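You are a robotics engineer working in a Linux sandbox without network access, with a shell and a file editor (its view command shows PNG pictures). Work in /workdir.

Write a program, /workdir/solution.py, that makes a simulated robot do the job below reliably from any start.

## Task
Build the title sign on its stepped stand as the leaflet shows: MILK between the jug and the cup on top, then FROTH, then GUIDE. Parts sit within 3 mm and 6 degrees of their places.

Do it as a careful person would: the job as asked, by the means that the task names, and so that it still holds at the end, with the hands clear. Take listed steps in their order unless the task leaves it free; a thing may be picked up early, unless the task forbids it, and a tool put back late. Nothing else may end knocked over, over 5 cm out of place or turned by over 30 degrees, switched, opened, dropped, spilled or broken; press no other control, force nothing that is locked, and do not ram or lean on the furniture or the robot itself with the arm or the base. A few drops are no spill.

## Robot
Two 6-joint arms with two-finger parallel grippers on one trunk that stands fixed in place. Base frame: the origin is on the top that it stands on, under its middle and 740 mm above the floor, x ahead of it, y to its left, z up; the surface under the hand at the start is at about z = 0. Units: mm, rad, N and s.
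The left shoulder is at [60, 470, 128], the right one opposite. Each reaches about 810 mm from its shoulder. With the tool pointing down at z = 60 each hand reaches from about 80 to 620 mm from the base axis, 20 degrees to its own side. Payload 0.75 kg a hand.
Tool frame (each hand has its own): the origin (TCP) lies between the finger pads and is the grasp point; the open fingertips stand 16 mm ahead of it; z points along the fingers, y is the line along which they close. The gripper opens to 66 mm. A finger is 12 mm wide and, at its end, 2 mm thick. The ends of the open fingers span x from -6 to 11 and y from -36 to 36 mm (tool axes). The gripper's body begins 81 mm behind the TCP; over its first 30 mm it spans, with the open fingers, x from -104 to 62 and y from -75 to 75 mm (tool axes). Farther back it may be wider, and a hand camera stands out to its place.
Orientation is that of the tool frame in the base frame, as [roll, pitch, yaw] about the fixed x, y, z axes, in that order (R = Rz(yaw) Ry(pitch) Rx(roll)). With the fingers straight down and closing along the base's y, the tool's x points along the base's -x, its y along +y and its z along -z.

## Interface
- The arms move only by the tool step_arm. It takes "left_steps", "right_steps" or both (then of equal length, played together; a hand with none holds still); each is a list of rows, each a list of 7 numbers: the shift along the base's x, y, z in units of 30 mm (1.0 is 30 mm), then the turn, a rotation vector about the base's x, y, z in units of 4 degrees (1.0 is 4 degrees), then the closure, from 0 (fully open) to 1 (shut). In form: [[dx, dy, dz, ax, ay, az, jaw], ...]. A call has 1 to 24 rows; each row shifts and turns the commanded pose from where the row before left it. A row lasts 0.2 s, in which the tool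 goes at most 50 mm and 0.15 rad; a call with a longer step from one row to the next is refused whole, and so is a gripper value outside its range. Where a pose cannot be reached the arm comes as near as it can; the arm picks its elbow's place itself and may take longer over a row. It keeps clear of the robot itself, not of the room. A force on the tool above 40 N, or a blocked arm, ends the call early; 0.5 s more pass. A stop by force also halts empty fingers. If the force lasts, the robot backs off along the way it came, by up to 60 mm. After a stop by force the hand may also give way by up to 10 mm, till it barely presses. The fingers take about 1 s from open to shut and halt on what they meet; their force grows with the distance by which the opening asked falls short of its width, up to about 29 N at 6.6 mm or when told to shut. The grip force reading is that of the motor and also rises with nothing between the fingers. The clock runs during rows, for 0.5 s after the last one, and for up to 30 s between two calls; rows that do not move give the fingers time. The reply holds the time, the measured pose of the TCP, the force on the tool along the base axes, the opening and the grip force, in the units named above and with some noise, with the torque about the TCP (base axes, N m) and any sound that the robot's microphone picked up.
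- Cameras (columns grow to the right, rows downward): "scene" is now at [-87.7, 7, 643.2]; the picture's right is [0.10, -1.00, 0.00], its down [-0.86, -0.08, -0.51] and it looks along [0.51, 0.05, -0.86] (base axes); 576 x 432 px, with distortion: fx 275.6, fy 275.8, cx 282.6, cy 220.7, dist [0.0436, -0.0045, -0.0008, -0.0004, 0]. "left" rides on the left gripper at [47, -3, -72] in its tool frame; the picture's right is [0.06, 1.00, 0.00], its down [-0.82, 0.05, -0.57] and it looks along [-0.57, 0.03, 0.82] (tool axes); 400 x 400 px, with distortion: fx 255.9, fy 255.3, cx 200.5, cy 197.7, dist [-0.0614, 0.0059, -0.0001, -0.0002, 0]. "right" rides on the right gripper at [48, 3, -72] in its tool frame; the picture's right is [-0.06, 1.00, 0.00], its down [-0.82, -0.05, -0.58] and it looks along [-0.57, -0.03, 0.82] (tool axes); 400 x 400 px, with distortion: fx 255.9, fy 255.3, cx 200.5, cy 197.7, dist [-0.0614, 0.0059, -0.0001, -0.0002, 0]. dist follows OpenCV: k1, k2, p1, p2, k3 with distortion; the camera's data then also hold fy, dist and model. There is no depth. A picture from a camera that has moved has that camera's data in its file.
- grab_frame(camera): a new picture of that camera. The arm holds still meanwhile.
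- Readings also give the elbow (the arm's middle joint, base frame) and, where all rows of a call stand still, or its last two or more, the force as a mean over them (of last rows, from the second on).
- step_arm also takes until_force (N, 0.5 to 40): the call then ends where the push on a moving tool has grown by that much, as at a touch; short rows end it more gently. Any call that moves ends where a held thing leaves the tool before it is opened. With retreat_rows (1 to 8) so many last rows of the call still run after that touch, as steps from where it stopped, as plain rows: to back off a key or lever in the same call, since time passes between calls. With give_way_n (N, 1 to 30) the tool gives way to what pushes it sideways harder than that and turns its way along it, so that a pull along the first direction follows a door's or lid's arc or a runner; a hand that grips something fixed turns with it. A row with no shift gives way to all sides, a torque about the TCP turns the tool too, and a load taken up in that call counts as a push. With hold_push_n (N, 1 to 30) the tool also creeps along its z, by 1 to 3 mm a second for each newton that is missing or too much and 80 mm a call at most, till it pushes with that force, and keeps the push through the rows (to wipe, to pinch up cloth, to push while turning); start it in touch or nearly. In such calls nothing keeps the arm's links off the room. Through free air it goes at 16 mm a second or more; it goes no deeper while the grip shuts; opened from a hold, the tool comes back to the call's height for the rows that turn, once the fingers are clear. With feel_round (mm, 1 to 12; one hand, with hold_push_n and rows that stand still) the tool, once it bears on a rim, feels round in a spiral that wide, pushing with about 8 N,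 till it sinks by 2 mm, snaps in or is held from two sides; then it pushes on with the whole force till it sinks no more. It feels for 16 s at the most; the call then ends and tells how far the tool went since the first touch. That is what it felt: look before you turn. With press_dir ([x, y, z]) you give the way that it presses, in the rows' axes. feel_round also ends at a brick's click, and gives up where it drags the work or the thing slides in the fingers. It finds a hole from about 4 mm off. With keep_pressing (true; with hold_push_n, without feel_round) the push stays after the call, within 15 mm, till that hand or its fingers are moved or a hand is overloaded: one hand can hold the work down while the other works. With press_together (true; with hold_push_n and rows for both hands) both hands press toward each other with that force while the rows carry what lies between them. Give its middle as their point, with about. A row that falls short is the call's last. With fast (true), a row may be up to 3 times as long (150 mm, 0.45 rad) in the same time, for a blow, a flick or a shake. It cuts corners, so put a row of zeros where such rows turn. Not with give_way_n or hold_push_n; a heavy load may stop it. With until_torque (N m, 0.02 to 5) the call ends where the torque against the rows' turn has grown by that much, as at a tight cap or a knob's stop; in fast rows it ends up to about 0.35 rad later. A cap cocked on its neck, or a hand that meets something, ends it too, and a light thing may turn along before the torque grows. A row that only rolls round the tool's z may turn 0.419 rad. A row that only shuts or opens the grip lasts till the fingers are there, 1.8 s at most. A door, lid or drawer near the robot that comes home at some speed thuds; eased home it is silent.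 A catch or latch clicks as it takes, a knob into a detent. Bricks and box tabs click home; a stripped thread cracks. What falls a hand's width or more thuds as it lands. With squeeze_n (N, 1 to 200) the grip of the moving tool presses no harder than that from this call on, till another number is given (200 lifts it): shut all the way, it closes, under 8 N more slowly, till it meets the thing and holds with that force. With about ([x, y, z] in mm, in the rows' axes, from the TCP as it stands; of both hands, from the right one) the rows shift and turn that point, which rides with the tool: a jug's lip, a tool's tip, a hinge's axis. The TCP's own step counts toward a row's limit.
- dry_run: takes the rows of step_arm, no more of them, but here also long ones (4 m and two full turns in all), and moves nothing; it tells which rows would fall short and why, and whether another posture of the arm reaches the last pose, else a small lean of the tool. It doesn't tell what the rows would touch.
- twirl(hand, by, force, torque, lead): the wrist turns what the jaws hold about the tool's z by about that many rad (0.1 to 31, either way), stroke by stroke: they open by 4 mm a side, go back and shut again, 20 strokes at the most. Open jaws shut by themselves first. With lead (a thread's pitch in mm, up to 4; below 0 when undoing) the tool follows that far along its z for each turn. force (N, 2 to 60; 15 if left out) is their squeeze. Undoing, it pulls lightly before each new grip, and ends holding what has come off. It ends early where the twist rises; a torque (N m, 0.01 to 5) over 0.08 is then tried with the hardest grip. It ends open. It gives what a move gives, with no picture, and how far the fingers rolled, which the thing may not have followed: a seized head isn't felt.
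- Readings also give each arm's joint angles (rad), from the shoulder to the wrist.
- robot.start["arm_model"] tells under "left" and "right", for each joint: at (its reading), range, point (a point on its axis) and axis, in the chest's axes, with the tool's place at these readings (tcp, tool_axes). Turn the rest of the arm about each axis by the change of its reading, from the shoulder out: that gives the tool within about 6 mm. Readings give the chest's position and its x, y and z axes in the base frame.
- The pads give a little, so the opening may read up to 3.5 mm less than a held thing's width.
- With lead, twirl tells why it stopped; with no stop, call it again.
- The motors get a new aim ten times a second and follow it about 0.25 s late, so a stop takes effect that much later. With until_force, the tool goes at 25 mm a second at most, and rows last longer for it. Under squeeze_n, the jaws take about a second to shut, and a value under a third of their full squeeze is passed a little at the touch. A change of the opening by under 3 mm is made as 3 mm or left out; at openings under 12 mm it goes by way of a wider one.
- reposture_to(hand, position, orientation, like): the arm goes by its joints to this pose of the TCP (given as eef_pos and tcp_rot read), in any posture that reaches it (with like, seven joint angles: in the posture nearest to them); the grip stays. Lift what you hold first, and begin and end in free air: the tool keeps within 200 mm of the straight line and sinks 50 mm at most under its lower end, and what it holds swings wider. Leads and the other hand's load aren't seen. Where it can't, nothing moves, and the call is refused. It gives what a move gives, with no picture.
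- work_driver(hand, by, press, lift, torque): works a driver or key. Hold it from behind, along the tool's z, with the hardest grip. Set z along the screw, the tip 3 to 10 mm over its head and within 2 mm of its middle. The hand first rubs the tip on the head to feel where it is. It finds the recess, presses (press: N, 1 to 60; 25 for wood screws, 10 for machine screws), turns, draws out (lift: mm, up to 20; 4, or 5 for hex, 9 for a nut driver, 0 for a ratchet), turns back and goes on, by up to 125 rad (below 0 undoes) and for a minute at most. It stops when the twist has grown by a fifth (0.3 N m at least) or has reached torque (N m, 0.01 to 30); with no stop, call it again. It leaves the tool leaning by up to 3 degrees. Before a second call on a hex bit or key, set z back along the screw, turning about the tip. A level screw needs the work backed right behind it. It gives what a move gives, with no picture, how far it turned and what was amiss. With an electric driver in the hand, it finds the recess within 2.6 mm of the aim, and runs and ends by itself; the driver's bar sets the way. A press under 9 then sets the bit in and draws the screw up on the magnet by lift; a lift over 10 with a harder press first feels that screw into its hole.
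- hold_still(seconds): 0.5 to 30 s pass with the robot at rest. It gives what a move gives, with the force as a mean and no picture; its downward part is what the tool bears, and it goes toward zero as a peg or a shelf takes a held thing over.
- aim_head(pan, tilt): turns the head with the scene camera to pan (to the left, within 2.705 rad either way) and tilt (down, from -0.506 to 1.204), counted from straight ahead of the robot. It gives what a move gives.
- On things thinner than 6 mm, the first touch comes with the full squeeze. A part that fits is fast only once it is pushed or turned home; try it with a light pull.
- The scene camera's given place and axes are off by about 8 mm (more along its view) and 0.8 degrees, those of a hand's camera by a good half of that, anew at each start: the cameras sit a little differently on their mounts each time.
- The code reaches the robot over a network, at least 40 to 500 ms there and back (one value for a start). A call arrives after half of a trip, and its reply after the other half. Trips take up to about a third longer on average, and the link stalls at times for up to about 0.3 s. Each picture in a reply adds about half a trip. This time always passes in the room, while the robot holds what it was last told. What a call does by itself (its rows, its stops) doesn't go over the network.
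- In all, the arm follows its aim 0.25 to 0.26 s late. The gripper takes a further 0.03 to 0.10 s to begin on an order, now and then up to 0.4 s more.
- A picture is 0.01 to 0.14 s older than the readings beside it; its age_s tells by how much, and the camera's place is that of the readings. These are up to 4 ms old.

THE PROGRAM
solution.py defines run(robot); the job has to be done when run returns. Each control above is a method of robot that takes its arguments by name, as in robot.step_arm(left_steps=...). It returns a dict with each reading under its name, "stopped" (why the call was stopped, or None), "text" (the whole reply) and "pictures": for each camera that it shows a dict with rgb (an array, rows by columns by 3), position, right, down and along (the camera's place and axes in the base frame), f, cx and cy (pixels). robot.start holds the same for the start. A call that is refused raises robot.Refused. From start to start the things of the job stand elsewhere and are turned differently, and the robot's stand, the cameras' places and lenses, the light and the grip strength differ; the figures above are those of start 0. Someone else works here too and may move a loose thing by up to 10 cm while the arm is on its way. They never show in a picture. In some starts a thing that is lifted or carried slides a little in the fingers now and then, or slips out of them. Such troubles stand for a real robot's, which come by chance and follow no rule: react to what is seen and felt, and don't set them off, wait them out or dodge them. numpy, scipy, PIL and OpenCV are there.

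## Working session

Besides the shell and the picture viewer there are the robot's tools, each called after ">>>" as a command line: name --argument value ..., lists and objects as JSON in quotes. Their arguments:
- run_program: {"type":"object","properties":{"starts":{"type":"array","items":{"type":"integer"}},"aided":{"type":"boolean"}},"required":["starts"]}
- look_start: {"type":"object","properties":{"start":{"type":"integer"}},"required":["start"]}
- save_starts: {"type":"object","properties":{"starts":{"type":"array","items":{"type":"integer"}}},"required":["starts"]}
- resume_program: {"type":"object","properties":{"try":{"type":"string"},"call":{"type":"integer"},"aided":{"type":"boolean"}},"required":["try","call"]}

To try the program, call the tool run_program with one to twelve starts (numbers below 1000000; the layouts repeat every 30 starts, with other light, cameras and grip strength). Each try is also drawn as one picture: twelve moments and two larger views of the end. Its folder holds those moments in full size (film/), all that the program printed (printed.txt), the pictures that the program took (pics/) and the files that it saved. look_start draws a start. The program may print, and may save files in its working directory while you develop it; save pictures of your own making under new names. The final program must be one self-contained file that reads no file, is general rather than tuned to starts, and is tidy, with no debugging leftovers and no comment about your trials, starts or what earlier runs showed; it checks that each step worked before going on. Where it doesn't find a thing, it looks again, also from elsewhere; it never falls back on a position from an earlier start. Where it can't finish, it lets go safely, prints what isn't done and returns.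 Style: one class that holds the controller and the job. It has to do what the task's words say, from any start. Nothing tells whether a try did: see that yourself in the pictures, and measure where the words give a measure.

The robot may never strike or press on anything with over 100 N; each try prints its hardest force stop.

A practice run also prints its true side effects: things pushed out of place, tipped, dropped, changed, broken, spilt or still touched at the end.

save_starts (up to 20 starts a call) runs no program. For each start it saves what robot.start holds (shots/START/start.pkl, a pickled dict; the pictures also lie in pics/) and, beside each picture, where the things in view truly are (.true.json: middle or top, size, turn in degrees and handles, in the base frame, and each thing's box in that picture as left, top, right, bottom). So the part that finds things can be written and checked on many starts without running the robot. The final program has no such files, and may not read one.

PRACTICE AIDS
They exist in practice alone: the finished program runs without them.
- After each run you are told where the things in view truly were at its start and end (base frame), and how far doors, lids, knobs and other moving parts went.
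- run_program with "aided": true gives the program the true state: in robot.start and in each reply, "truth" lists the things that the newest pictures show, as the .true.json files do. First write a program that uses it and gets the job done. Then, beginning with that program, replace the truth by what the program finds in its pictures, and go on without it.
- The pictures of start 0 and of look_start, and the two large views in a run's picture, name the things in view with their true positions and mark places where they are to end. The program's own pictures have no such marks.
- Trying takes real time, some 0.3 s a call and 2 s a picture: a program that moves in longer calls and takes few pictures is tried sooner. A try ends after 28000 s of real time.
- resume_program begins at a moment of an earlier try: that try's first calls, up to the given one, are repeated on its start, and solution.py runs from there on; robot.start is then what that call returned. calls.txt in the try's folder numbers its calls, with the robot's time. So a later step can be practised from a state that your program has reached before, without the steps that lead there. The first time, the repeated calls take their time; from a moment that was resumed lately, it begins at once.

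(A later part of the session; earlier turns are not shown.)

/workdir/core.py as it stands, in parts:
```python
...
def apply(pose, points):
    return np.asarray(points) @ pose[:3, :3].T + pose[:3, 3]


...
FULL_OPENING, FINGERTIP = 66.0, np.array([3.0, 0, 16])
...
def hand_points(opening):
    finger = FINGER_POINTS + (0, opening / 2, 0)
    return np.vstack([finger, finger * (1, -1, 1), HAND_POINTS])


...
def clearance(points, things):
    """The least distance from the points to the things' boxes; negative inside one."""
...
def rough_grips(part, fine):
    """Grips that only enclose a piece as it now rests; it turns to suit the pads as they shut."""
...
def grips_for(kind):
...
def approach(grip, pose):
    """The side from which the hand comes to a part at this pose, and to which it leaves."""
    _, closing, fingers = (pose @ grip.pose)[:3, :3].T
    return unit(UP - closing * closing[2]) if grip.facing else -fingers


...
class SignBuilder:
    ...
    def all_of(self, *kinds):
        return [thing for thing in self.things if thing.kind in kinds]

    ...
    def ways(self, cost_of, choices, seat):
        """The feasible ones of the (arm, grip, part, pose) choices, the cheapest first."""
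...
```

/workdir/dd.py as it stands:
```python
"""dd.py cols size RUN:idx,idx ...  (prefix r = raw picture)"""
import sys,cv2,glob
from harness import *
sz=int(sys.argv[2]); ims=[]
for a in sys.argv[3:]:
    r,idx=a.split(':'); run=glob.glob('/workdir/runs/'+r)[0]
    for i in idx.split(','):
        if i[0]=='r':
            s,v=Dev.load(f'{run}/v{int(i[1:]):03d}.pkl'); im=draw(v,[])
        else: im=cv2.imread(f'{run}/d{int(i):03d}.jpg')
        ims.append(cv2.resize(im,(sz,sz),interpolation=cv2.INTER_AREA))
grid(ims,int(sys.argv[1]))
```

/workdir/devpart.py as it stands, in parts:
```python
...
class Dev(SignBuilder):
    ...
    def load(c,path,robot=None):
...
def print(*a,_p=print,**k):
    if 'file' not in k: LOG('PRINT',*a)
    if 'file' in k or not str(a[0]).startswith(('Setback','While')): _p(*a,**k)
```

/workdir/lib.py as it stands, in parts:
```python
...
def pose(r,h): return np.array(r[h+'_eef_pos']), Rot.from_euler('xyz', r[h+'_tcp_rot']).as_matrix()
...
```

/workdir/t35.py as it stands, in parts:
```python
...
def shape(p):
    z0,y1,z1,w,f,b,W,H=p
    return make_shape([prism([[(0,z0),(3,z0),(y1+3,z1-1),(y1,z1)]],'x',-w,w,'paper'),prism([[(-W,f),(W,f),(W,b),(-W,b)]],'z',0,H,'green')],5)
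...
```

```bash
cd /workdir && cat src/e_arm.py && sed -n 1,140p src/c_vision.py
```

```text
# ---------------------------------------------------------------- arm geometry

SIDES = {'left': 1, 'right': -1}
UPPER_ARM, FOREARM, HAND = np.array([60.0, 0, 300]), 300.0, 200.0
TOOL_AXES = np.array([[0, 0, 1], [0, 1, 0], [-1, 0, 0.0]])
JOINT_LOW = np.array([-1.2, -1.4, 0.1, -2.2, 0.2, -2.98])
JOINT_HIGH = np.array([2.4, 1.18, 3.0, 2.2, 2.14, 2.98])
FULL_OPENING, FINGERTIP = 66.0, np.array([3.0, 0, 16])
DOWN = turn(y=180)
MOST_TRIM = 0.05


def shoulder(side):
    return np.array([60.0, 470.0 * side, 128.1])


def chain(side, joints):
    """The tool's pose, and each joint's axis and a point on it."""
    place, axes, ways, points = shoulder(side), np.eye(3), [], []
    links = (((0, 0, -side), 0, (0, 0, 0)), ((0, 1, 0), 0, UPPER_ARM),
             ((0, 1, 0), -np.pi / 2, (0, 0, 0)), ((-side, 0, 0), 0, (FOREARM, 0, 0)),
             ((0, 1, 0), 0, (0, 0, 0)), ((-side, 0, 0), 0, (HAND, 0, 0)))
    for angle, (way, offset, link) in zip(joints, links):
        ways.append(axes @ way)
        points.append(place)
        axes = axes @ rot(np.multiply(way, angle + offset))
        place = place + axes @ link
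    return frame(place, axes @ TOOL_AXES), np.array(ways), np.array(points)


def joints_for(side, pose):
    """Elbow-up joint angles for a tool pose; None if it is too far off."""
    wrist = pose[:3, 3] - HAND * pose[:3, 2] - shoulder(side)
    upper, reach = norm(UPPER_ARM), norm(wrist)
    if not 60 < reach < upper + FOREARM - 0.5:
        return None
    swing = np.arctan2(wrist[1], wrist[0])
    slope = np.arctan2(np.hypot(*wrist[:2]), wrist[2])
    upper_slope = slope - np.arccos((upper ** 2 + reach ** 2 - FOREARM ** 2) / (2 * upper * reach))
    fore_slope = slope + np.arccos((FOREARM ** 2 + reach ** 2 - upper ** 2) / (2 * FOREARM * reach))
    lift = upper_slope - np.arctan2(UPPER_ARM[0], UPPER_ARM[2])
    own = (rot((0, 0, swing)) @ rot((0, fore_slope - np.pi / 2, 0))).T @ pose[:3, :3] @ TOOL_AXES.T
    return np.array([-side * swing, lift, fore_slope - lift, -side * np.arctan2(own[1, 0], -own[2, 0]),
                     np.arccos(np.clip(own[0, 0], -1, 1)), -side * np.arctan2(own[0, 1], own[0, 2])])


# An arm's errors: joint offsets, then nudges of the tool and of the arm's base.
ARM_DOUBT = np.r_[np.array([1.5, 1, 1, 3, 2, 2]) * DEG, [1.5] * 3, [0.4 * DEG] * 3,
                  [3.5] * 3, [0.4 * DEG] * 3]


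def mountings(side, errors):
    """The true base and tool, each relative to the one that the readings assume."""
    root = frame(shoulder(side))
    return nudge(root, errors[12:]) @ inv(root), nudge(np.eye(4), errors[6:12])


def error_rates(side, joints, at):
    """How a pose at the place `at`, carried by the tool, changes with the arm's errors."""
    tool, ways, points = chain(side, joints)
    columns = [np.c_[np.cross(ways, at - points), ways]]
    for axes, origin in ((tool[:3, :3].T, tool[:3, 3]), (np.eye(3), shoulder(side))):
        columns += [np.c_[axes, np.zeros((3, 3))], np.c_[np.cross(axes, at - origin), axes]]
    return np.vstack(columns).T


def joint_lag(side, joints):
    """How far each joint's command must lead it against the arm's weight, and against friction."""
    tool, ways, pivots = chain(side, joints)
    load = (np.cross(UP, apply(tool, (0, 0, -110)) - pivots) * ways).sum(1) / 1e5
    return (load * (0, -4, -2.9, -9.3, -4.8, 0),
            np.abs(load) * (0, 2.5, 2.2, 0, 0, 0) + np.array([1.5, 2, 0.1, 2.5, 3.3, 2.4]) / 1e3)


def box_points(low, high, spacing):
    axes = [np.linspace(a, b, max(2, int(np.ceil((b - a) / spacing)) + 1)) for a, b in zip(low, high)]
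    points = lattice(*axes)
    return points[((points == low) | (points == high)).any(1)]


def finger_points():
    rows = []
    for back in (0, 5, 10, 16, 23, 31, 38, 46, 55, 64):
        low, high = -2 - 0.365 * back, np.interp(back, (0, 31, 46, 64), (8.3, 14.3, 20, 28))
        outer = np.interp(back, (0, 31, 46, 64), (2.5, 15.4, 21, 26))
        rows.append(lattice(np.linspace(low, high, 2 + int(back / 15)), (0.093 * back, outer), (16 - back,)))
    return np.vstack(rows + [box_points((-28, 8, -81), (28, 30, -58), 16)])


FINGER_POINTS = finger_points()
HAND_POINTS = np.vstack([box_points(*box) for box in (
    ((-21, -79, -114), (21, 79, -77), 15), ((-29, -45, -114), (29, 45, -77), 20),
    ((35, -21, -104), (66, 21, -65), 14), ((-108, -27, -144), (-30, 27, -86), 18),
    ((-43, -43, -235), (43, 43, -111), 28))])


def hand_points(opening):
    finger = FINGER_POINTS + (0, opening / 2, 0)
    return np.vstack([finger, finger * (1, -1, 1), HAND_POINTS])


def robot_parts():
    """The camera's pole and the arms' bases."""
    parts = [obstacle(np.eye(4), ((-48, -48, 0), (48, 48, 25)), ((-50, -25, 0), (25, 25, 130)),
                      ((-95, -25, 130), (0, 25, 330)), ((-170, -40, 330), (-40, 40, 700)))]
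    for side in SIDES.values():
        parts.append(obstacle(shift(*shoulder(side)[:2]), *[
            ((-x, -y, 0), (x, y, 170)) for x, y in ((78, 25), (68, 48), (48, 68), (25, 78))]))
    return parts


def back_wall(leaflet):
    """The wall behind the leaflet's riser, and the other leaflets that stand along it."""
    return obstacle(shift(x=leaflet.pose[0, 3]), ((190, -1500, 0), (900, 1500, 1500)),
                    ((-35, 590, 0), (190, 1500, 400)), ((-35, -1500, 0), (190, -590, 400)))


def arm_outlines(side, joints):
    """Sets of points whose hulls cover an arm's base, its links and its hand."""
    tool, _, pivots = chain(side, joints)
    cube = lattice(*[(-50, 50)] * 3)
    return [lattice((-190, 110), (-110, 110), (0, 30)) + pivots[0] * (1, 1, 0),
            apply(tool, lattice((-110, 70), (-80, 80), (-200, 20)))] + [
        np.vstack([a + cube, b + cube]) for a, b in zip([pivots[0] * (1, 1, 0), *pivots[1:4]], pivots[1:5])]


def clearance(points, things):
    """The least distance from the points to the things' boxes; negative inside one."""
    least = 100.0
    for thing in things:
        local = apply(inv(thing.pose), points)
        local = local[((local > thing.shape.low - least) & (local < thing.shape.high + least)).all(1)]
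        if len(local):
            low, high = thing.shape.boxes[:, 0, None], thing.shape.boxes[:, 1, None]
            beyond = np.maximum(low - local, local - high)
            distance = norm(np.maximum(beyond, 0), axis=2) + np.minimum(beyond.max(2), 0)
            least = min(least, distance.min())
            if least < -2:
                break
    return least


# ---------------------------------------------------------------- cameras

def brightened(rgb):
    return rgb.astype(np.float32) * float(np.clip(150 / max(np.percentile(rgb.mean(2), 75), 1), 1, 2))


def make_view(picture):
    axes = np.array([picture['right'], picture['down'], picture['along']]).T
    image = brightened(np.ascontiguousarray(picture['rgb']))
    return Record(pose=frame(picture['position'], Rotation.from_matrix(axes).as_matrix()),
                  focal=np.array([picture['f'], picture['fy']]), centre=np.array([picture['cx'], picture['cy']]),
                  lens=np.array(picture['dist'], float), size=np.array(image.shape[1::-1]),
                  image=image, mask=np.zeros(image.shape[:2], np.uint8), parent=None, edge_maps=None)


def project(view, points, pose=None):
    """Pixels and depths of points."""
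    local = apply(inv(view.pose if pose is None else pose), points)
    depth = np.maximum(local[..., 2], 1.0)
    x, y = local[..., 0] / depth, local[..., 1] / depth
    k1, k2, p1, p2 = view.lens[:4]
    r2 = np.minimum(x * x + y * y, 2.5)
    gain = 1 + r2 * (k1 + k2 * r2)
    u = x * gain + 2 * p1 * x * y + p2 * (r2 + 2 * np.minimum(x * x, 2.5))
    v = y * gain + 2 * p2 * x * y + p1 * (r2 + 2 * np.minimum(y * y, 2.5))
    return np.stack([u, v], -1) * view.focal + view.centre, local[..., 2]


def pixel_rates(view, points, normals):
    """How fast the points' images move along the normals as the points move."""
    local = apply(inv(view.pose), points)
    x, y = local[:, 0] / local[:, 2], local[:, 1] / local[:, 2]
    r2 = x * x + y * y
    k1, k2 = view.lens[:2]
    gain, scaled = 1 + r2 * (k1 + k2 * r2), normals * view.focal
    radial = (scaled[:, 0] * x + scaled[:, 1] * y) * 2 * (k1 + 2 * k2 * r2)
    a, b = scaled[:, 0] * gain + radial * x, scaled[:, 1] * gain + radial * y
    return np.c_[a, b, -a * x - b * y] / local[:, 2:] @ view.pose[:3, :3].T


def on_plane(view, pixels, height):
    """Where the rays through pixels meet a level plane."""
    matrix = np.diag(np.r_[view.focal, 1])
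    matrix[:2, 2] = view.centre
    flat = cv2.undistortPoints(np.array(pixels, float).reshape(-1, 1, 2), matrix, view.lens)
    rays = np.c_[flat[:, 0], np.ones(len(flat))] @ view.pose[:3, :3].T
    eye = view.pose[:3, 3]
    return eye + rays * ((height - eye[2]) / np.minimum(rays[:, 2:], -1e-3))


def in_sight(view, pixels, depths, margin=4):
    ok = (depths > 15) & ((pixels > margin) & (pixels < view.size - 1 - margin)).all(-1)
    return ok & (pick(view.mask, pixels) == 0)


def pick(image, pixels):
    """The image's values at the nearest pixels."""
    u = np.clip(pixels[..., 0] + 0.5, 0, image.shape[1] - 1).astype(int)
    v = np.clip(pixels[..., 1] + 0.5, 0, image.shape[0] - 1).astype(int)
    return image[v, u]


def hidden(eye, points, things):
    """Which points lie behind any of the things."""
    out = np.zeros(len(points), bool)
    way = unit(points - eye)
    ends = points - 0.8 * way
    for thing in things:
        offset = middle(thing) - eye
        near = np.flatnonzero(offset @ offset - (way @ offset) ** 2 < thing.shape.radius ** 2)
        if not len(near):
            continue
        back = inv(thing.pose)
        own_eye, own_ends = apply(back, eye), apply(back, ends[near])
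        for solid in thing.shape.prisms:
            start = solid.axes @ own_eye
            ray = own_ends @ solid.axes.T - start
            ray[np.abs(ray) < 1e-9] = 1e-9
            ta, tb = (solid.low + 0.02 - start) / ray, (solid.high - 0.02 - start) / ray
            enter = np.maximum(np.minimum(ta, tb).max(1), 0)
            leave = np.minimum(np.maximum(ta, tb).min(1), 1)
            i = np.flatnonzero((enter < leave) & ~out[near])
            if not len(i):
                continue
            p = start[:2] + enter[i, None] * ray[i, :2]
            r = (leave - enter)[i, None] * ray[i, :2]
            side = solid.b - solid.a
            dx, dy = solid.a[:, 0] - p[:, :1], solid.a[:, 1] - p[:, 1:]
            cross = r[:, :1] * side[:, 1] - r[:, 1:] * side[:, 0]
            cross[np.abs(cross) < 1e-12] = 1e-12
            t = (dx * side[:, 1] - dy * side[:, 0]) / cross
            s = (dx * r[:, 1:] - dy * r[:, :1]) / cross
            out[near[i]] = ((t > 0) & (t < 1) & (s >= 0) & (s <= 1)).any(1) | inside(solid, p + r / 2)
    return out


def image_normals(view, points, ways):
    """Pixels of edge points, the edges' normals there and pixels per mm of edge."""
    pixels = project(view, points)[0]
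    along = (project(view, points + 0.5 * ways)[0] - pixels) * 2
    return pixels, unit(along[:, ::-1] * (-1, 1)), norm(along, axis=1)


def visible_edges(view, things, blockers, spacing=3.0):
    """Points on the things' edges that the view should show, a few pixels apart."""
    eye, parts = view.pose[:3, 3], []
    for number, thing in enumerate(things):
        shape = thing.shape
        sight = unit(apply(inv(thing.pose), eye) - shape.points)
        a, b = (shape.normal_a * sight).sum(1), (shape.normal_b * sight).sum(1)
        faces = np.where(shape.kind == SHARP, np.maximum(a, b), np.minimum(a, b)) > 0.02
        points = apply(thing.pose, shape.points)
        i = np.flatnonzero(np.where(shape.kind == ROUNDED, a * b < 0, faces)
                           & in_sight(view, *project(view, points)))
        pixels, normals, scale = image_normals(view, points[i], shape.ways[i] @ thing.pose[:3, :3].T)
        count = np.floor(np.cumsum(np.minimum(scale * shape.span[i] / spacing, 1)))
        keep = np.diff(count, prepend=0) > 0
        parts.append(np.c_[np.full(len(i), number), shape.points[i], points[i], pixels, normals,
                           (a * b < 0)[i]][keep])
    rows = np.vstack(parts)
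    rows = rows[~hidden(eye, rows[:, 4:7], blockers)]
    return Record(owner=rows[:, 0].astype(int), local=rows[:, 1:4], points=rows[:, 4:7],
                  pixels=rows[:, 7:9], normals=rows[:, 9:11], outline=rows[:, 11] > 0)


def find_edges(view, pixels, normals, reach, keep=3):
    """Offsets and strengths of the strongest colour steps along each normal."""
    offsets = steps(reach + 1.5, 0.5)
    sideways = normals[:, ::-1] * (1, -1)
    spots = (pixels[:, None, None] + offsets[:, None, None] * normals[:, None, None]
             + steps(1, 1)[:, None] * sideways[:, None, None])
    spots = spots.reshape(len(pixels), -1, 2).astype(np.float32)
    strip = cv2.remap(view.image, spots[..., 0], spots[..., 1], cv2.INTER_CUBIC,
                      borderMode=cv2.BORDER_REPLICATE).reshape(len(pixels), len(offsets), -1, 3).mean(2)
    slope = norm(strip[:, 4:] + strip[:, 3:-1] - strip[:, 1:-3] - strip[:, :-4], axis=2) / 3
    a, b, c = slope[:, :-2], slope[:, 1:-1], slope[:, 2:]
    peaks = np.where((b >= a) & (b > c), b, 0)
    places = offsets[3:-3] + np.clip(0.25 * (a - c) / np.minimum(a - 2 * b + c, -1e-6), -0.5, 0.5)
    best = np.argsort(-peaks, 1)[:, :keep]
    return np.take_along_axis(places, best, 1), np.take_along_axis(peaks, best, 1)
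```

```bash
cd /workdir && python dd.py 3 520 030_start211:r21,22,26 030_start181:22,r23 029_start151:r195 && ls runs/030_start211/film | head -20
```

```text
00_0s.png
01_2855s.png
02_3346s.png
03_3567s.png
04_3792s.png
05_3807s.png
06_3985s.png
07_4108s.png
08_4123s.png
09_4239s.png
10_4246s.png
11_4285s.png
```

View /workdir/tmp/a.png

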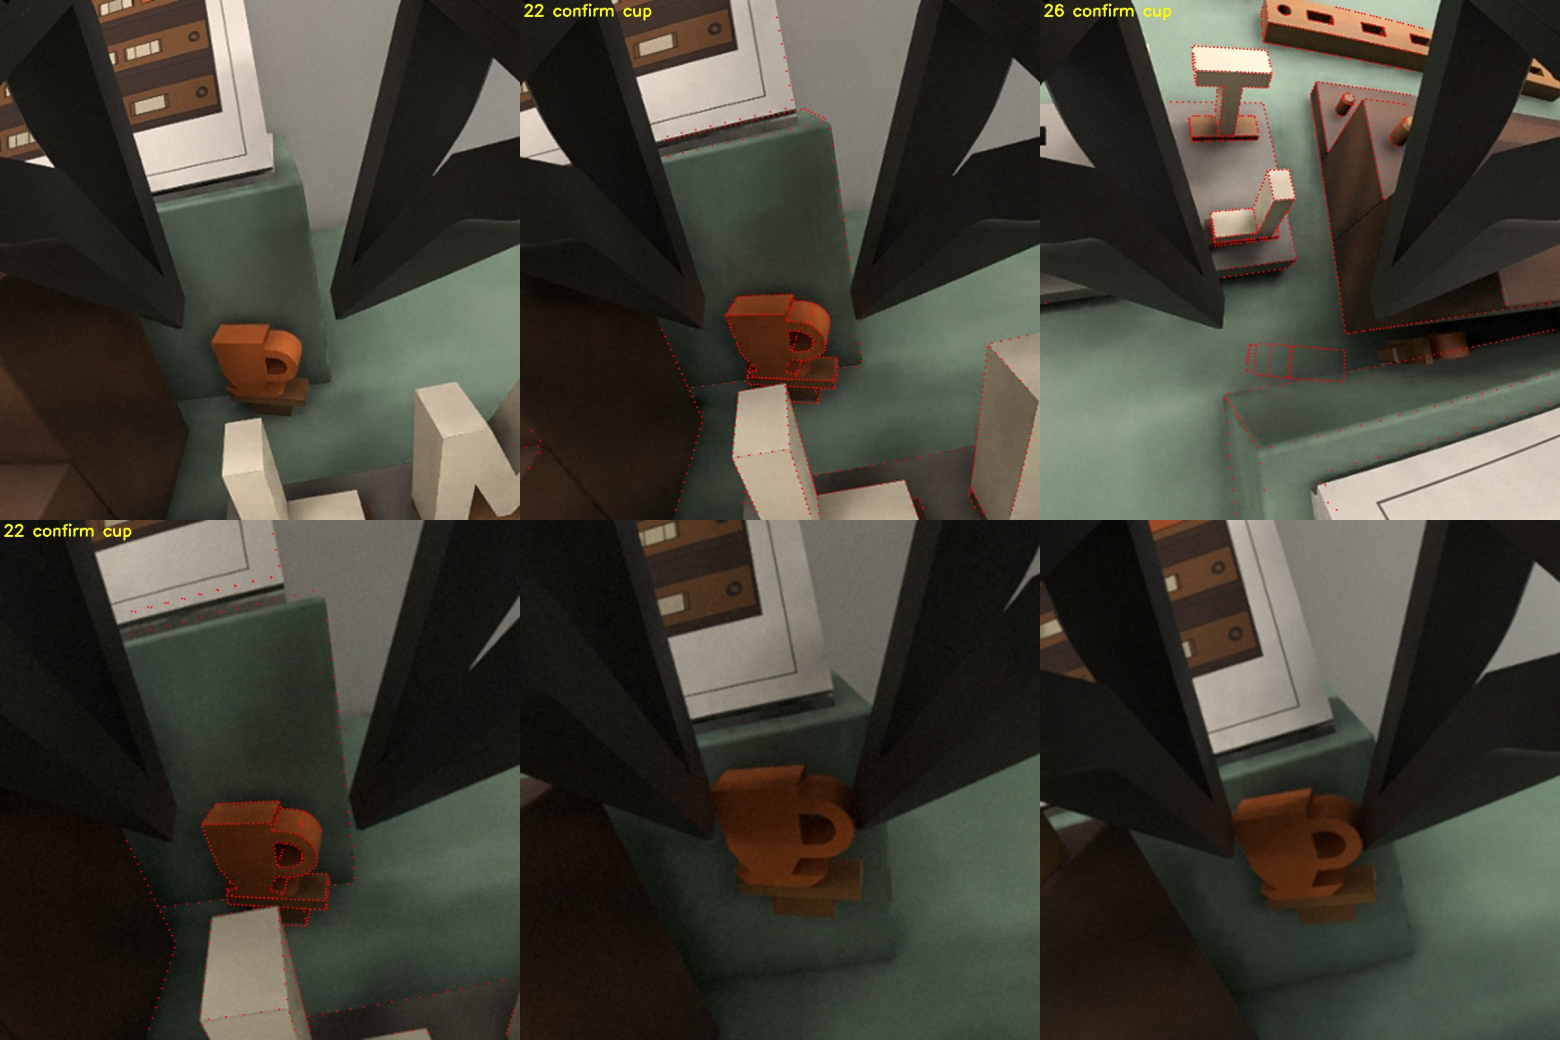

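```bash
cd /workdir && cat > t73.py <<'E'
from harness import *
import time,types
def margins(part,pose):
    x,y,z=(apply(inv(pose),part.shape.points)-FINGERTIP).T
    out=[]
    for m in (-2,0,2,4,6):
        b=y[(z<-m)&(np.abs(x)<5-m*0.5-0.37*z)]
        out.append((b.min().round(0),b.max().round(0)) if len(b) else None)
    return [tuple(map(float,o)) if o else o for o in out]
for f in ('028_start121/v030','029_start151/v025','029_start151/v194','030_start181/v022','030_start211/v022'):
    s,v=Dev.load('runs/%s.pkl'%f,types.SimpleNamespace(dry_run=lambda **k:{'text':''})); s.__class__=SignBuilder
    part=s.all_of('cup')[0]; g=v.arm.grip
    print(f,'tip',apply(g.pose,FINGERTIP).round(1),'y',g.pose[:3,1].round(2),'z',g.pose[:3,2].round(2),'w %.1f cost %.1f'%(g.width,g.cost)); print('   ',margins(part,g.pose), 'riser', apply(inv(s.all_of('leaflet')[0].pose),part.pose[:3,3]).round(1))
E
python t73.py
```

```text
028_start121/v030 tip [-1.  -2.8 21.9] y [-0.94 -0.22  0.26] z [-0.33  0.43 -0.84] w 37.5 cost 45.9
    [(-19.0, 19.0), (-18.0, 19.0), (-18.0, 19.0), (-17.0, 19.0), (-16.0, 18.0)] riser [192.3 -15.2   9.8]
029_start151/v025 tip [-1.  -2.8 21.9] y [-0.94 -0.21  0.26] z [-0.33  0.44 -0.84] w 37.5 cost 45.5
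    [(-19.0, 19.0), (-18.0, 19.0), (-18.0, 19.0), (-18.0, 19.0), (-17.0, 18.0)] riser [192.2 -15.1   9.9]
029_start151/v194 tip [-1.  -2.8 21.9] y [-0.94 -0.21  0.26] z [-0.33  0.44 -0.84] w 37.5 cost 45.6
    [(-19.0, 19.0), (-18.0, 19.0), (-18.0, 19.0), (-17.0, 19.0), (-17.0, 18.0)] riser [192.1 -15.2  10.4]
030_start181/v022 tip [ 0.3 -3.6 23.3] y [-0.93 -0.31  0.17] z [-0.3   0.43 -0.85] w 37.2 cost 47.3
    [(-19.0, 19.0), (-18.0, 19.0), (-17.0, 15.0), (-16.0, 13.0), (-14.0, 10.0)] riser [192.  -15.5  10.1]
030_start211/v022 tip [ 0.3 -3.6 23.3] y [-0.94 -0.3   0.18] z [-0.3   0.43 -0.85] w 37.2 cost 47.1
    [(-19.0, 19.0), (-18.0, 19.0), (-17.0, 17.0), (-16.0, 13.0), (-14.0, 10.0)] riser [191.9 -16.3  11.1]
```

```bash
cd /workdir && cat > t74.py <<'E'
from harness import *
import time,types
def shallow(part,pose,m=4):
    x,y,z=(apply(inv(pose),part.shape.points)-FINGERTIP).T
    a=y[(z<2)&(np.abs(x)<7-0.37*z)]; b=y[(z<-m)&(np.abs(x)<3-0.37*z)]
    return np.ptp(a)-(np.ptp(b) if len(b) else 0)
for f in sys.argv[1:]:
    s,v=Dev.load('runs/%s.pkl'%f,types.SimpleNamespace(dry_run=lambda **k:{'text':''})); s.__class__=SignBuilder
    part=s.all_of('cup')[0]; t0=time.time()
    w=s.ways(s.resting_cost,product(s.arms,grips_for('cup')+rough_grips(part,True),[part],[part.pose]),None)
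    print(f,len(w),'%.0fs'%(time.time()-t0))
    w.sort(key=lambda x:x.cost+1.5*shallow(part,x.grip.pose))
    for x in w[:8]:
        g=x.grip; T=part.pose@g.pose; wide=apply(T,hand_points(g.width+g.play)); way=approach(g,part.pose); wide=np.vstack([wide,wide+20*way,wide+45*way])
        near=sorted((round(float(clearance(wide,[t])),1),t.kind) for t in s.things+s.obstacles if t is not part)[:3]
        print('  cost %.1f shallow %.1f w %.0f'%(x.cost,shallow(part,g.pose),g.width),'tip',apply(g.pose,FINGERTIP).round(1),'y',g.pose[:3,1].round(2),'z',g.pose[:3,2].round(2),near)
E
(python t74.py 030_start211/v020 030_start181/v020 > tmp/o1.txt &) ; python t74.py 029_start151/v023 029_start151/v192 028_start121/v028; sleep 5; cat tmp/o1.txt
```

```text
029_start151/v023 17 58s
  cost 54.8 shallow 1.4 w 37 tip [-0.7 -2.3 20.8] y [-0.94 -0.29  0.18] z [-0.29  0.43 -0.85] [(1.2, 'stand'), (1.9, 'leaflet'), (4.2, 'M')]
  cost 53.1 shallow 2.8 w 37 tip [ 0.1 -3.1 23.6] y [ 0.94  0.29 -0.18] z [-0.28  0.36 -0.89] [(2.2, 'stand'), (2.5, 'leaflet'), (6.7, 'M')]
  cost 56.5 shallow 1.1 w 37 tip [-0.7 -2.  20.9] y [ 0.94  0.29 -0.18] z [-0.28  0.36 -0.89] [(0.9, 'leaflet'), (1.3, 'stand'), (6.0, 'M')]
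  cost 57.3 shallow 0.6 w 37 tip [-1.4 -2.  21.2] y [ 0.94  0.21 -0.26] z [-0.32  0.36 -0.87] [(0.6, 'M'), (1.4, 'leaflet'), (1.4, 'stand')]
  cost 56.2 shallow 1.4 w 37 tip [-0.7 -2.3 20.8] y [ 0.94  0.29 -0.18] z [-0.29  0.43 -0.85] [(1.3, 'M'), (1.3, 'stand'), (1.8, 'leaflet')]
  cost 57.3 shallow 0.9 w 37 tip [-1.9 -1.6 21.8] y [-0.93 -0.12  0.34] z [-0.36  0.3  -0.88] [(0.6, 'leaflet'), (3.2, 'M'), (5.5, 'stand')]
  cost 53.9 shallow 3.4 w 37 tip [-0.8 -2.5 24.4] y [-0.93 -0.12  0.34] z [-0.36  0.3  -0.88] [(1.7, 'leaflet'), (2.3, 'M'), (6.4, 'stand')]
  cost 58.8 shallow 2.1 w 37 tip [-0.4 -3.1 23.9] y [ 0.94  0.21 -0.26] z [-0.32  0.36 -0.87] [(0.5, 'M'), (2.4, 'stand'), (4.2, 'leaflet')]
029_start151/v192 38 64s
  cost 53.4 shallow 0.9 w 37 tip [-1.9 -2.  21.6] y [-0.93 -0.13  0.34] z [-0.36  0.38 -0.85] [(1.8, 'leaflet'), (2.3, 'stand'), (4.4, 'rail6')]
  cost 52.3 shallow 2.2 w 37 tip [-0.4 -3.1 23.9] y [ 0.94  0.21 -0.26] z [-0.32  0.36 -0.88] [(2.4, 'stand'), (4.5, 'rail6'), (5.0, 'leaflet')]
  cost 50.9 shallow 3.2 w 37 tip [-0.9 -3.1 24.2] y [-0.93 -0.13  0.34] z [-0.36  0.38 -0.85] [(3.2, 'leaflet'), (3.6, 'stand'), (4.8, 'rail6')]
  cost 55.0 shallow 0.7 w 37 tip [-1.9 -1.6 21.8] y [-0.93 -0.13  0.34] z [-0.37  0.3  -0.88] [(1.1, 'leaflet'), (5.0, 'stand'), (5.9, 'rail6')]
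  cost 55.9 shallow 0.6 w 37 tip [-1.3 -2.  21.2] y [ 0.94  0.21 -0.26] z [-0.32  0.36 -0.88] [(1.0, 'stand'), (2.3, 'leaflet'), (4.3, 'rail6')]
  cost 53.0 shallow 3.4 w 37 tip [-0.8 -2.5 24.4] y [-0.93 -0.13  0.34] z [-0.37  0.3  -0.88] [(2.0, 'leaflet'), (5.9, 'stand'), (6.8, 'rail6')]
  cost 54.2 shallow 2.7 w 37 tip [-0.4 -3.7 23.6] y [-0.94 -0.21  0.26] z [-0.33  0.44 -0.84] [(1.8, 'stand'), (4.2, 'rail6'), (5.3, 'leaflet')]
  cost 56.4 shallow 1.4 w 37 tip [-0.6 -2.3 20.7] y [-0.94 -0.3   0.17] z [-0.3   0.43 -0.85] [(0.9, 'stand'), (2.1, 'rail6'), (2.5, 'leaflet')]
028_start121/v028 18 61s
  cost 55.7 shallow 1.8 w 37 tip [-0.6 -2.3 20.8] y [-0.94 -0.31  0.18] z [-0.3   0.42 -0.85] [(1.2, 'stand'), (2.0, 'leaflet'), (4.2, 'M')]
  cost 57.4 shallow 0.7 w 37 tip [-1.9 -1.6 21.8] y [-0.93 -0.13  0.35] z [-0.37  0.29 -0.88] [(0.7, 'leaflet'), (3.1, 'M'), (5.5, 'stand')]
  cost 58.0 shallow 0.6 w 38 tip [-1.4 -2.  21.2] y [ 0.94  0.22 -0.26] z [-0.33  0.35 -0.88] [(0.6, 'M'), (1.3, 'leaflet'), (1.4, 'stand')]
  cost 58.2 shallow 0.8 w 37 tip [-0.7 -2.  20.9] y [ 0.94  0.31 -0.18] z [-0.28  0.35 -0.89] [(0.7, 'leaflet'), (1.2, 'stand'), (6.0, 'M')]
  cost 54.3 shallow 3.5 w 37 tip [-0.8 -2.5 24.4] y [-0.93 -0.13  0.35] z [-0.37  0.29 -0.88] [(1.7, 'leaflet'), (2.2, 'M'), (6.4, 'stand')]
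  cost 56.9 shallow 1.8 w 37 tip [-0.6 -2.3 20.8] y [ 0.94  0.31 -0.18] z [-0.3   0.42 -0.85] [(1.2, 'stand'), (1.3, 'M'), (1.8, 'leaflet')]
  cost 53.7 shallow 4.2 w 37 tip [ 0.1 -3.  23.6] y [ 0.94  0.31 -0.18] z [-0.28  0.35 -0.89] [(2.2, 'stand'), (2.3, 'leaflet'), (6.7, 'M')]
  cost 59.2 shallow 2.2 w 37 tip [-0.4 -3.1 23.9] y [ 0.94  0.22 -0.26] z [-0.33  0.35 -0.88] [(0.5, 'M'), (2.4, 'stand'), (4.1, 'leaflet')]
030_start211/v020 25 57s
  cost 54.6 shallow 1.5 w 37 tip [-1.1 -2.5 24.5] y [-0.94 -0.05  0.34] z [-0.34  0.32 -0.88] [(1.3, 'leaflet'), (1.4, 'M'), (3.0, 'stand')]
  cost 55.3 shallow 1.1 w 37 tip [-0.7 -2.  20.9] y [ 0.94  0.3  -0.18] z [-0.28  0.35 -0.89] [(1.4, 'leaflet'), (1.5, 'stand'), (5.9, 'M')]
  cost 54.5 shallow 1.8 w 37 tip [-0.6 -2.3 20.8] y [-0.94 -0.3   0.18] z [-0.3   0.43 -0.85] [(1.4, 'stand'), (3.6, 'leaflet'), (4.0, 'M')]
  cost 56.3 shallow 0.7 w 37 tip [-1.9 -1.6 21.8] y [-0.93 -0.13  0.34] z [-0.37  0.29 -0.88] [(0.9, 'leaflet'), (2.9, 'M'), (5.7, 'stand')]
  cost 57.4 shallow 0.0 w 37 tip [-2.1 -0.2 16.5] y [-0.94 -0.3   0.18] z [-0.3   0.43 -0.85] [(0.3, 'stand'), (1.2, 'leaflet'), (3.6, 'M')]
  cost 57.7 shallow 0.0 w 38 tip [-3.  -0.3 16.9] y [ 0.94  0.22 -0.26] z [-0.33  0.36 -0.87] [(0.4, 'M'), (0.4, 'stand'), (0.6, 'leaflet')]
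  cost 54.0 shallow 3.5 w 37 tip [-0.8 -2.5 24.4] y [-0.93 -0.13  0.34] z [-0.37  0.29 -0.88] [(1.8, 'leaflet'), (2.2, 'M'), (6.6, 'stand')]
  cost 53.1 shallow 4.2 w 37 tip [ 0.1 -3.1 23.6] y [ 0.94  0.3  -0.18] z [-0.28  0.35 -0.89] [(2.4, 'stand'), (4.0, 'leaflet'), (6.8, 'M')]
030_start181/v020 21 65s
  cost 53.8 shallow 1.8 w 37 tip [-0.6 -2.3 20.8] y [-0.93 -0.31  0.17] z [-0.3   0.43 -0.85] [(1.7, 'stand'), (2.6, 'leaflet'), (4.2, 'M')]
  cost 52.5 shallow 4.2 w 37 tip [ 0.2 -3.1 23.6] y [ 0.93  0.31 -0.17] z [-0.28  0.35 -0.89] [(2.7, 'stand'), (2.8, 'leaflet'), (6.8, 'M')]
  cost 57.9 shallow 0.7 w 37 tip [-1.9 -1.7 21.8] y [-0.93 -0.14  0.34] z [-0.37  0.29 -0.88] [(0.6, 'leaflet'), (3.1, 'M'), (6.0, 'stand')]
  cost 59.2 shallow 0.0 w 37 tip [-2.1 -0.2 16.5] y [-0.93 -0.31  0.17] z [-0.3   0.43 -0.85] [(0.2, 'leaflet'), (0.6, 'stand'), (3.5, 'M')]
  cost 58.2 shallow 0.6 w 38 tip [-1.3 -2.1 21.2] y [ 0.94  0.22 -0.26] z [-0.33  0.36 -0.88] [(0.6, 'M'), (2.0, 'stand'), (2.1, 'leaflet')]
  cost 57.0 shallow 1.8 w 37 tip [-0.6 -2.3 20.8] y [ 0.93  0.31 -0.17] z [-0.3   0.43 -0.85] [(1.3, 'M'), (1.7, 'stand'), (2.4, 'leaflet')]
  cost 57.6 shallow 1.5 w 37 tip [-1.1 -2.5 24.4] y [-0.94 -0.05  0.34] z [-0.34  0.32 -0.88] [(0.5, 'leaflet'), (1.3, 'M'), (3.2, 'stand')]
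  cost 58.6 shallow 0.8 w 37 tip [-0.7 -2.  20.9] y [ 0.93  0.31 -0.17] z [-0.28  0.35 -0.89] [(0.7, 'leaflet'), (1.8, 'stand'), (6.0, 'M')]
```

```bash
cd /workdir && for r in 026 027 028 029 030; do grep -H "PRINT Setback\|PRINT While\|PRINT Not" runs/${r}_*/log.txt | cut -c1-110 | sed 's/runs\///; s/\/log.txt:PRINT//' | uniq -c; done
```

```text
      1 027_start53 Setback: noplan rail5
      8 028_start121 Setback: the cup cannot be found
      1 028_start121 Setback: noplan cup
      1 028_start121 Setback: the cup cannot be reached
      1 028_start121 Setback: noplan cup
      1 028_start121 Setback: the cup cannot be reached
      1 028_start121 Setback: noplan cup
      1 028_start121 Setback: the cup cannot be reached
      1 028_start121 Setback: noplan cup
      1 028_start121 Setback: the cup cannot be reached
      1 028_start121 Not in place: cup
      1 028_start122 Setback: the right hand cannot make out the stand
      1 028_start122 Setback: the L is not where it was
      6 028_start123 Setback: the cup cannot be found
      2 028_start123 Setback: the R cannot be found
      6 028_start123 Setback: the cup cannot be found
      1 028_start123 Not in place: cup
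      1 028_start124 Setback: the right hand cannot make out the stand
      1 028_start124 Setback: the cup is not where it was
      1 028_start124 Setback: the cup cannot be found
      3 028_start124 Setback: the cup is not where it was
      1 028_start124 Setback: the O does not sit right
      1 028_start127 Setback: the part slipped out of the fingers
      1 028_start129 Setback: the G did not stay as it was put down
      2 028_start131 Setback: noplan cup
      1 028_start85 Setback: the rail does not go over its pegs
      1 029_start151 Setback: the cup cannot be reached
      1 029_start151 Setback: something is in the way of the hand
      1 029_start151 Setback: the cup cannot be reached
      2 029_start151 Setback: noplan cup
      1 029_start153 Setback: something is in the way of the hand
      1 029_start155 Setback: the rail5 is not where it was
      1 029_start155 Setback: noplan R
      1 029_start160 Setback: the rail5 is not where it was
      1 030_start181 Setback: the part slipped out of the fingers
      1 030_start185 Setback: noplan R
      1 030_start191 Setback: noplan cup
      1 030_start191 Setback: the H does not go into its slot
      1 030_start199 Setback: the rail5 is not where it was
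      3 030_start203 Setback: the fingers did not close on the L
      1 030_start204 Setback: the arm was stopped: stopped in row 1 (right hand): the force on the 
      1 030_start208 Setback: the H does not go into its slot
      1 030_start211 Setback: the fingers did not close on the cup
      1 030_start211 Setback: the cup is not where it was
     10 030_start211 Setback: the cup cannot be found
      1 030_start211 Setback: the G does not sit right
     10 030_start211 Setback: the cup cannot be found
      1 030_start211 Not in place: cup
```

```bash
cd /workdir && for r in 191 208; do n=$(grep -n "H does not go" runs/030_start$r/log.txt | cut -d: -f1); sed -n "$((n-58)),$((n+36))p" runs/030_start$r/log.txt | cut -c1-150 | grep -v "confirm\|settle"; echo ======; done
```

```text
  view 142 l check c602 t986 sc 0.78 [ 0.2  0.5  0.3 -0.2  0.1  0. ] low:
     held 0.78 [-0.   0.   0.  -0.   0.   0.1]
  view 143 l check c604 t988 sc 0.76 [-0.4 -0.4  0.1  0.   0.1  0. ] low:
     held 0.78 [ 0.  -0.  -0.  -0.1 -0.  -0. ]
     press3 [-2.6 -2.6  3.6] -> [-1.7 -1.1  5.6  3.2 -3.5  0.3]
     press1 [-0. -0. -2.] -> [-0.6 -0.5  0.7 -0.1 -0.2  0.1]
  view 144 l insert_piece c611 t1000 sc 0.77 [-0.1 -0.   0.1  0.1 -0.  -0.1] low:
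  view 145 l release c615 t1006 sc 0.77 [ 0.  -0.  -0.2 -0.1  0.  -0. ] low:
     misfit F 0.86 [ 0.  0. -0.  0. -0.  0.] False
PLAN c615 t1006 (1, 4) H left final cost 6.7 f-1 lean 38 at [-8.  0. 33.] cpu 0.6
     take H left (442 346 20 y-117 t0) w12 cost 6.5 
  view 146 l take c617 t1012 sc 0.76 [-0.  -0.1  0.3 -0.  -0.   0.1] low:
  view 147 l take c620 t1015 sc 0.79 [ 0.   0.4 -0.2  0.1 -0.   0.1] low:
     shut 11.0
  view 148 l take c626 t1024 sc 0.76 [ 0.   0.4 -0.2 -0.1  0.   0. ] low:
     held 0.82 [ 0.2 -0.1 -0.2 -0.1  0.  -0.2]
  view 149 l check c629 t1032 sc 0.81 [ 0.1 -0.3  0.   0.  -0.  -0. ] low:
     held 0.81 [ 0.   0.  -0.   0.1  0.   0.1]
  view 150 l check c631 t1035 sc 0.81 [ 0.  -0.1 -0.1  0.   0.  -0. ] low:
     held 0.88 [ 0.2 -0.   0.  -0.  -0.1 -0. ]
  view 151 l check c633 t1037 sc 0.81 [ 0.  -0.5  0.1  0.1 -0.   0. ] low:
     held 0.81 [ 0.   0.1 -0.   0.  -0.  -0. ]
     press3 [-2.6 -2.6  3.6] -> [ 0.9 -2.2 11.3  3.5 -3.7 -0.3]
     press9 [-2.6 -0.6  5.6] -> [ 0.1 -0.1  8.2  3.3 -3.4 -0.1]
     press9 [-4.6 -0.6  5.6] -> [-0.9 -0.8  8.6  3.1 -3.3 -0.5]
  view 152 l check c640 t1055 sc 0.80 [-0.1  0.5  0.3 -0.2  0.   0. ] low:
     held 0.82 [-0.3  0.  -0.2 -0.1  0.5  0.3]
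     press3 [-2.6 -2.6  3.6] -> [-0.3 -1.  11.2  3.5 -4.3  0.1]
     press9 [-2.6 -0.6  5.6] -> [ 0.1 -1.3 10.5  3.2 -3.9 -0.1]
     press9 [-4.6 -0.6  5.6] -> [-2.  -1.1 11.8  3.2 -3.9 -0. ]
  view 153 l check c650 t1077 sc 0.81 [ 0.4  0.1 -0.4  0.1  0.1  0.1] low:
     held 0.82 [ 0.7  0.2  0.3  0.1 -1.2  0.1]
     press3 [-2.6 -2.6  3.6] -> [-1.1 -0.4  9.8  3.4 -3.6  0.1]
     press9 [-2.6 -0.6  5.6] -> [-0.6  0.2  9.1  3.  -3.5 -0.1]
     press9 [-4.6 -0.6  5.6] -> [-2.3 -0.8 10.1  3.3 -3.3 -0.2]
  view 154 l check c660 t1099 sc 0.81 [-0.1  0.1  0.1 -0.1 -0.1 -0.1] low:
     held 0.81 [ 0.7  0.1  0.3  0.1 -1.2  0.2]
     press3 [-2.6 -2.6  3.6] -> [-0.7 -1.6  9.3  3.6 -3.3  0.1]
     press9 [-2.6 -0.6  5.6] -> [-0.3 -1.5  9.   3.1 -3.2 -0. ]
     press9 [-4.6 -0.6  5.6] -> [-1.6 -1.7  9.9  3.6 -3.4 -0.3]
PRINT Setback: the H does not go into its slot
  view 155 h head_survey c669 t1124 sc 0.75 [ 0.1  0.  -0.5 -0.   0.  -0. ] low:
  view 156 h head_survey c671 t1127 sc 0.77 [ 0.2 -0.1 -0.2 -0.   0.  -0.1] low:
  view 157 h head_survey c673 t1130 sc 0.76 [ 0.1 -0.3  0.1  0.  -0.   0. ] low:
  view 158 l recover c674 t1130 sc 0.87 [ 0.2 -0.6 -0.2  0.3  0.1  0.2] low:
     held 0.71 [ 0.9  0.3  0.2  0.3 -1.1  0.6]
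PLAN c674 t1130 (1, 4) H left final cost 11.1 f-1 lean 38 at [-9. -0. 31.] cpu 0.2
  view 159 l check c676 t1137 sc 0.82 [ 0.  -0.3  0.1  0.   0.1 -0. ] low:
     held 0.79 [ 0.1  0.1 -0.   0.2 -0.2  0.4]
  view 160 l check c678 t1140 sc 0.80 [-0.1  0.3 -0.1 -0.   0.  -0.1] low:
     held 0.86 [ 0.1  0.  -0.   0.  -0.   0.1]
  view 161 l check c680 t1142 sc 0.80 [-0.2  0.3  0.1 -0.1 -0.1 -0.1] low:
     held 0.88 [ 0.  -0.  -0.  -0.1 -0.  -0. ]
     press3 [-2.6 -2.6  3.6] -> [-1.4 -1.  12.3  3.5 -4.   0.3]
     press9 [-2.6 -0.6  5.6] -> [-0.2 -1.6  8.4  3.3 -3.3 -0.4]
     press9 [-4.6 -0.6  5.6] -> [-2.6 -1.3  9.   3.3 -3.7 -0.2]
  view 162 l check c690 t1164 sc 0.80 [-0.5  0.2  0.2 -0.1 -0.1  0. ] low:
     held 0.83 [ 2.1  0.1  0.8  0.  -3.5  0.1]
     press3 [-2.6 -2.6  3.6] -> [-0.5 -2.   8.8  3.2 -3.7 -0.2]
     press9 [-2.6 -0.6  5.6] -> [-0.  -1.6  7.7  2.9 -3.6 -0.3]
     press1 [-0. -0. -2.] -> [ 0.7 -0.7  0.3 -0.2 -0.5 -0.2]
  view 163 l insert_piece c698 t1180 sc 0.73 [ 0.3  0.1 -0.2 -0.   0.  -0. ] low: rail6 0.49/35
  view 164 l release c702 t1186 sc 0.77 [ 0.3 -0.1 -0.1 -0.   0.1 -0. ] low:
     misfit H 0.84 [ 0. -0.  0.  0.  0.  0.] False
PLAN c702 t1186 (2, 2) I left final cost 2.6 f-1 lean 10 at [ 0.  0. 27.] cpu 0.5
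     take I left (422 305 20 y-117 t0) w12 cost 2.6 
  view 165 l take c704 t1192 sc 0.80 [ 0.1 -0.3  0.   0.1 -0.   0. ] low:
  view 166 l take c706 t1194 sc 0.76 [ 0.1 -0.6 -0.1  0.  -0.   0. ] low:
======
  view 144 l check c493 t952 sc 0.73 [-0.   0.2  0.1 -0.   0.  -0. ] low:
     held 0.75 [-0.  -0.1  0.2 -0.1 -0.1  0.2]
  view 145 l check c495 t954 sc 0.71 [-0.1 -0.1 -0.2 -0.1  0.1  0. ] low:
     held 0.71 [-0.   0.  -0.1 -0.   0.1 -0.1]
     press3 [-2.6 -2.6  3.6] -> [-1.5 -0.8  5.   3.4 -3.4  0.4]
     press1 [ 0.  0. -2.] -> [ 0.2  0.8  0.6  0.2 -0.4  0.1]
  view 146 l insert_piece c502 t966 sc 0.74 [-0.2  0.1 -0.2  0.1  0.  -0. ] low:
  view 147 l release c506 t971 sc 0.67 [-0.   0.1  0.1 -0.1  0.   0. ] low: jug 0.37/168
     misfit F 0.77 [ 0.  0.  0.  0. -0. -0.] False
PLAN c506 t971 (1, 4) H left final cost 10.0 f-1 lean 30 at [-8.  0. 24.] cpu 0.5
     take H left (342 365 20 y-56 t0) w12 cost 3.6 
  view 148 l take c508 t976 sc 0.65 [-0.  -0.1 -0.2  0.   0.1 -0. ] low: stand 0.38/88
  view 149 l take c510 t978 sc 0.66 [ 0.1  0.  -0.1 -0.   0.  -0. ] low: stand 0.37/87 rack 0.50/146
     shut 11.2
  view 150 l take c514 t984 sc 0.71 [ 0.1  0.6 -0.3 -0.2  0.1  0.1] low: stand 0.41/34
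     held 0.69 [-0.1 -0.3 -0.  -0.5 -0.3 -0.2]
  view 151 l check c516 t989 sc 0.71 [ 0.4 -0.3 -0.4  0.1  0.   0. ] low:
     held 0.69 [-0.1 -0.1 -0.  -0.2  0.  -0.1]
  view 152 l check c518 t992 sc 0.72 [-0.5 -0.2  0.1 -0.  -0.   0. ] low:
     held 0.71 [ 0.3  0.1 -0.1  0.1 -0.1  0. ]
  view 153 l check c520 t994 sc 0.74 [-0.1 -0.   0.1 -0.  -0.  -0. ] low: rail6 0.44/39
     held 0.74 [-0.1  0.1 -0.1  0.1  0.2 -0. ]
     press3 [-2.6 -2.6  3.6] -> [ 1.3 -1.4 11.   3.4 -3.7  0.3]
     press9 [-2.6 -0.6  5.6] -> [ 2.1 -0.4 11.1  3.1 -3.8  0.1]
     press9 [-4.6 -0.6  5.6] -> [ 0.7 -0.3 11.2  3.2 -4.   0.5]
  view 154 l check c528 t1012 sc 0.74 [ 0.  -0.5  0.2  0.1 -0.  -0.1] low: rail6 0.41/36
     held 0.77 [ 0.   0.1  0.   0.1 -0.   0. ]
     press3 [-2.6 -2.6  3.6] -> [ 0.4 -1.8 10.7  4.  -4.  -0.2]
     press9 [-2.6 -0.6  5.6] -> [ 0.2 -0.4 10.8  3.8 -3.9 -0.1]
     press9 [-4.6 -0.6  5.6] -> [-1.1 -0.9  9.1  3.4 -3.6 -0.3]
  view 155 l check c538 t1032 sc 0.71 [-0.  -0.1  0.  -0.   0.  -0. ] low: rail6 0.49/42
     held 0.74 [-0.  -0.  -0.1 -0.   0.2  0. ]
     press3 [-2.6 -2.6  3.6] -> [ 1.1 -2.2 11.2  3.9 -4.2  0. ]
     press9 [-2.6 -0.6  5.6] -> [ 0.1 -1.3 11.5  3.2 -3.7  0.2]
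     press9 [-4.6 -0.6  5.6] -> [-1.9 -1.1 12.7  3.4 -3.9  0.2]
  view 156 l check c545 t1049 sc 0.72 [-0.1  0.2  0.2  0.  -0.   0.1] low:
     held 0.75 [ 0.   0.  -0.   0.   0.1  0.1]
     press3 [-2.6 -2.6  3.6] -> [ 1.1 -4.1 11.6  3.3 -4.  -0.5]
     press9 [-2.6 -0.6  5.6] -> [ 1.  -2.5 11.5  3.1 -3.9 -0.4]
     press9 [-4.6 -0.6  5.6] -> [-0.  -3.2 12.9  3.1 -3.7 -0.3]
PRINT Setback: the H does not go into its slot
  view 157 h head_survey c554 t1073 sc 0.78 [-0.2  0.2  0.  -0.   0.  -0. ] low:
  view 158 h head_survey c556 t1076 sc 0.78 [ 0.4  0.3 -0.1  0.   0.  -0. ] low:
  view 159 h head_survey c558 t1079 sc 0.79 [-0.1 -0.1  0.5  0.  -0.   0. ] low:
  view 160 l recover c559 t1079 sc 0.62 [ 0.1 -0.4 -0.1  0.2  0.   0.1] low:
     held 0.65 [-0.5  0.1 -0.   0.1  0.7 -0. ]
PLAN c559 t1079 (1, 4) H left spot (215 0 11 y0 t0) cost 14.1 f-1 lean 30 at [-8. -0. 24.] cpu 0.9
  view 161 l set_down c561 t1087 sc 0.64 [ 0.1  0.4  0.3 -0.   0.1 -0. ] low: rail5 0.44/49 rail6 0.40/31
     held 0.67 [-0.2  0.1  0.3  0.2 -0.4  0.2]
     press1 [ 0.  0. -6.] -> [-0.2 -1.3  0.4 -0.1 -0.6 -0.9]
  view 162 l release c569 t1099 sc 0.68 [-0.2  0.2  0.3 -0.1  0.1  0. ] low:
PLAN c569 t1099 (1, 4) H right final cost 2.1 f1 lean 10 at [10.  0. 24.] cpu 0.6
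     take H right (215 -0 11 y-0 t0) w12 cost 2.1 
  view 163 r take c573 t1114 sc 0.73 [ 0.2 -0.1 -0.1  0.1 -0.  -0. ] low:
  view 164 r take c575 t1116 sc 0.71 [ 0.1 -0.2 -0.   0.  -0.  -0.1] low:
     shut 11.2
     held 0.83 [-0.2  0.7  0.4  1.3 -0.   0.3]
  view 166 r check c585 t1130 sc 0.68 [ 0.2 -0.1 -0.1  0.  -0.   0.1] low: stand 0.46/191
     held 0.78 [ 0.2  0.2  0.2  0.2 -0.2 -0.1]
  view 167 r check c587 t1134 sc 0.74 [ 0.2  0.3 -0.1 -0.1 -0.1 -0.1] low:
     held 0.79 [ 0.1 -0.1  0.1 -0.1 -0.1 -0.1]
  view 168 r check c589 t1137 sc 0.74 [ 0.4 -0.6  0.1  0.2 -0.2 -0.1] low:
     held 0.72 [ 0.  -0.  -0.1  0.1 -0.1  0. ]
     press3 [ 2.6 -2.6  3.6] -> [ 2.5 -1.3  6.5  3.7  3.7 -0.1]
     press1 [-0.  0. -2.] -> [ 1.2  0.1 -0.2  0.4  0.5 -0.1]
  view 169 r insert_piece c592 t1144 sc 0.74 [ 0.1  0.5 -0.1  0.1 -0.1 -0.1] low: cup 0.45/44
======
```

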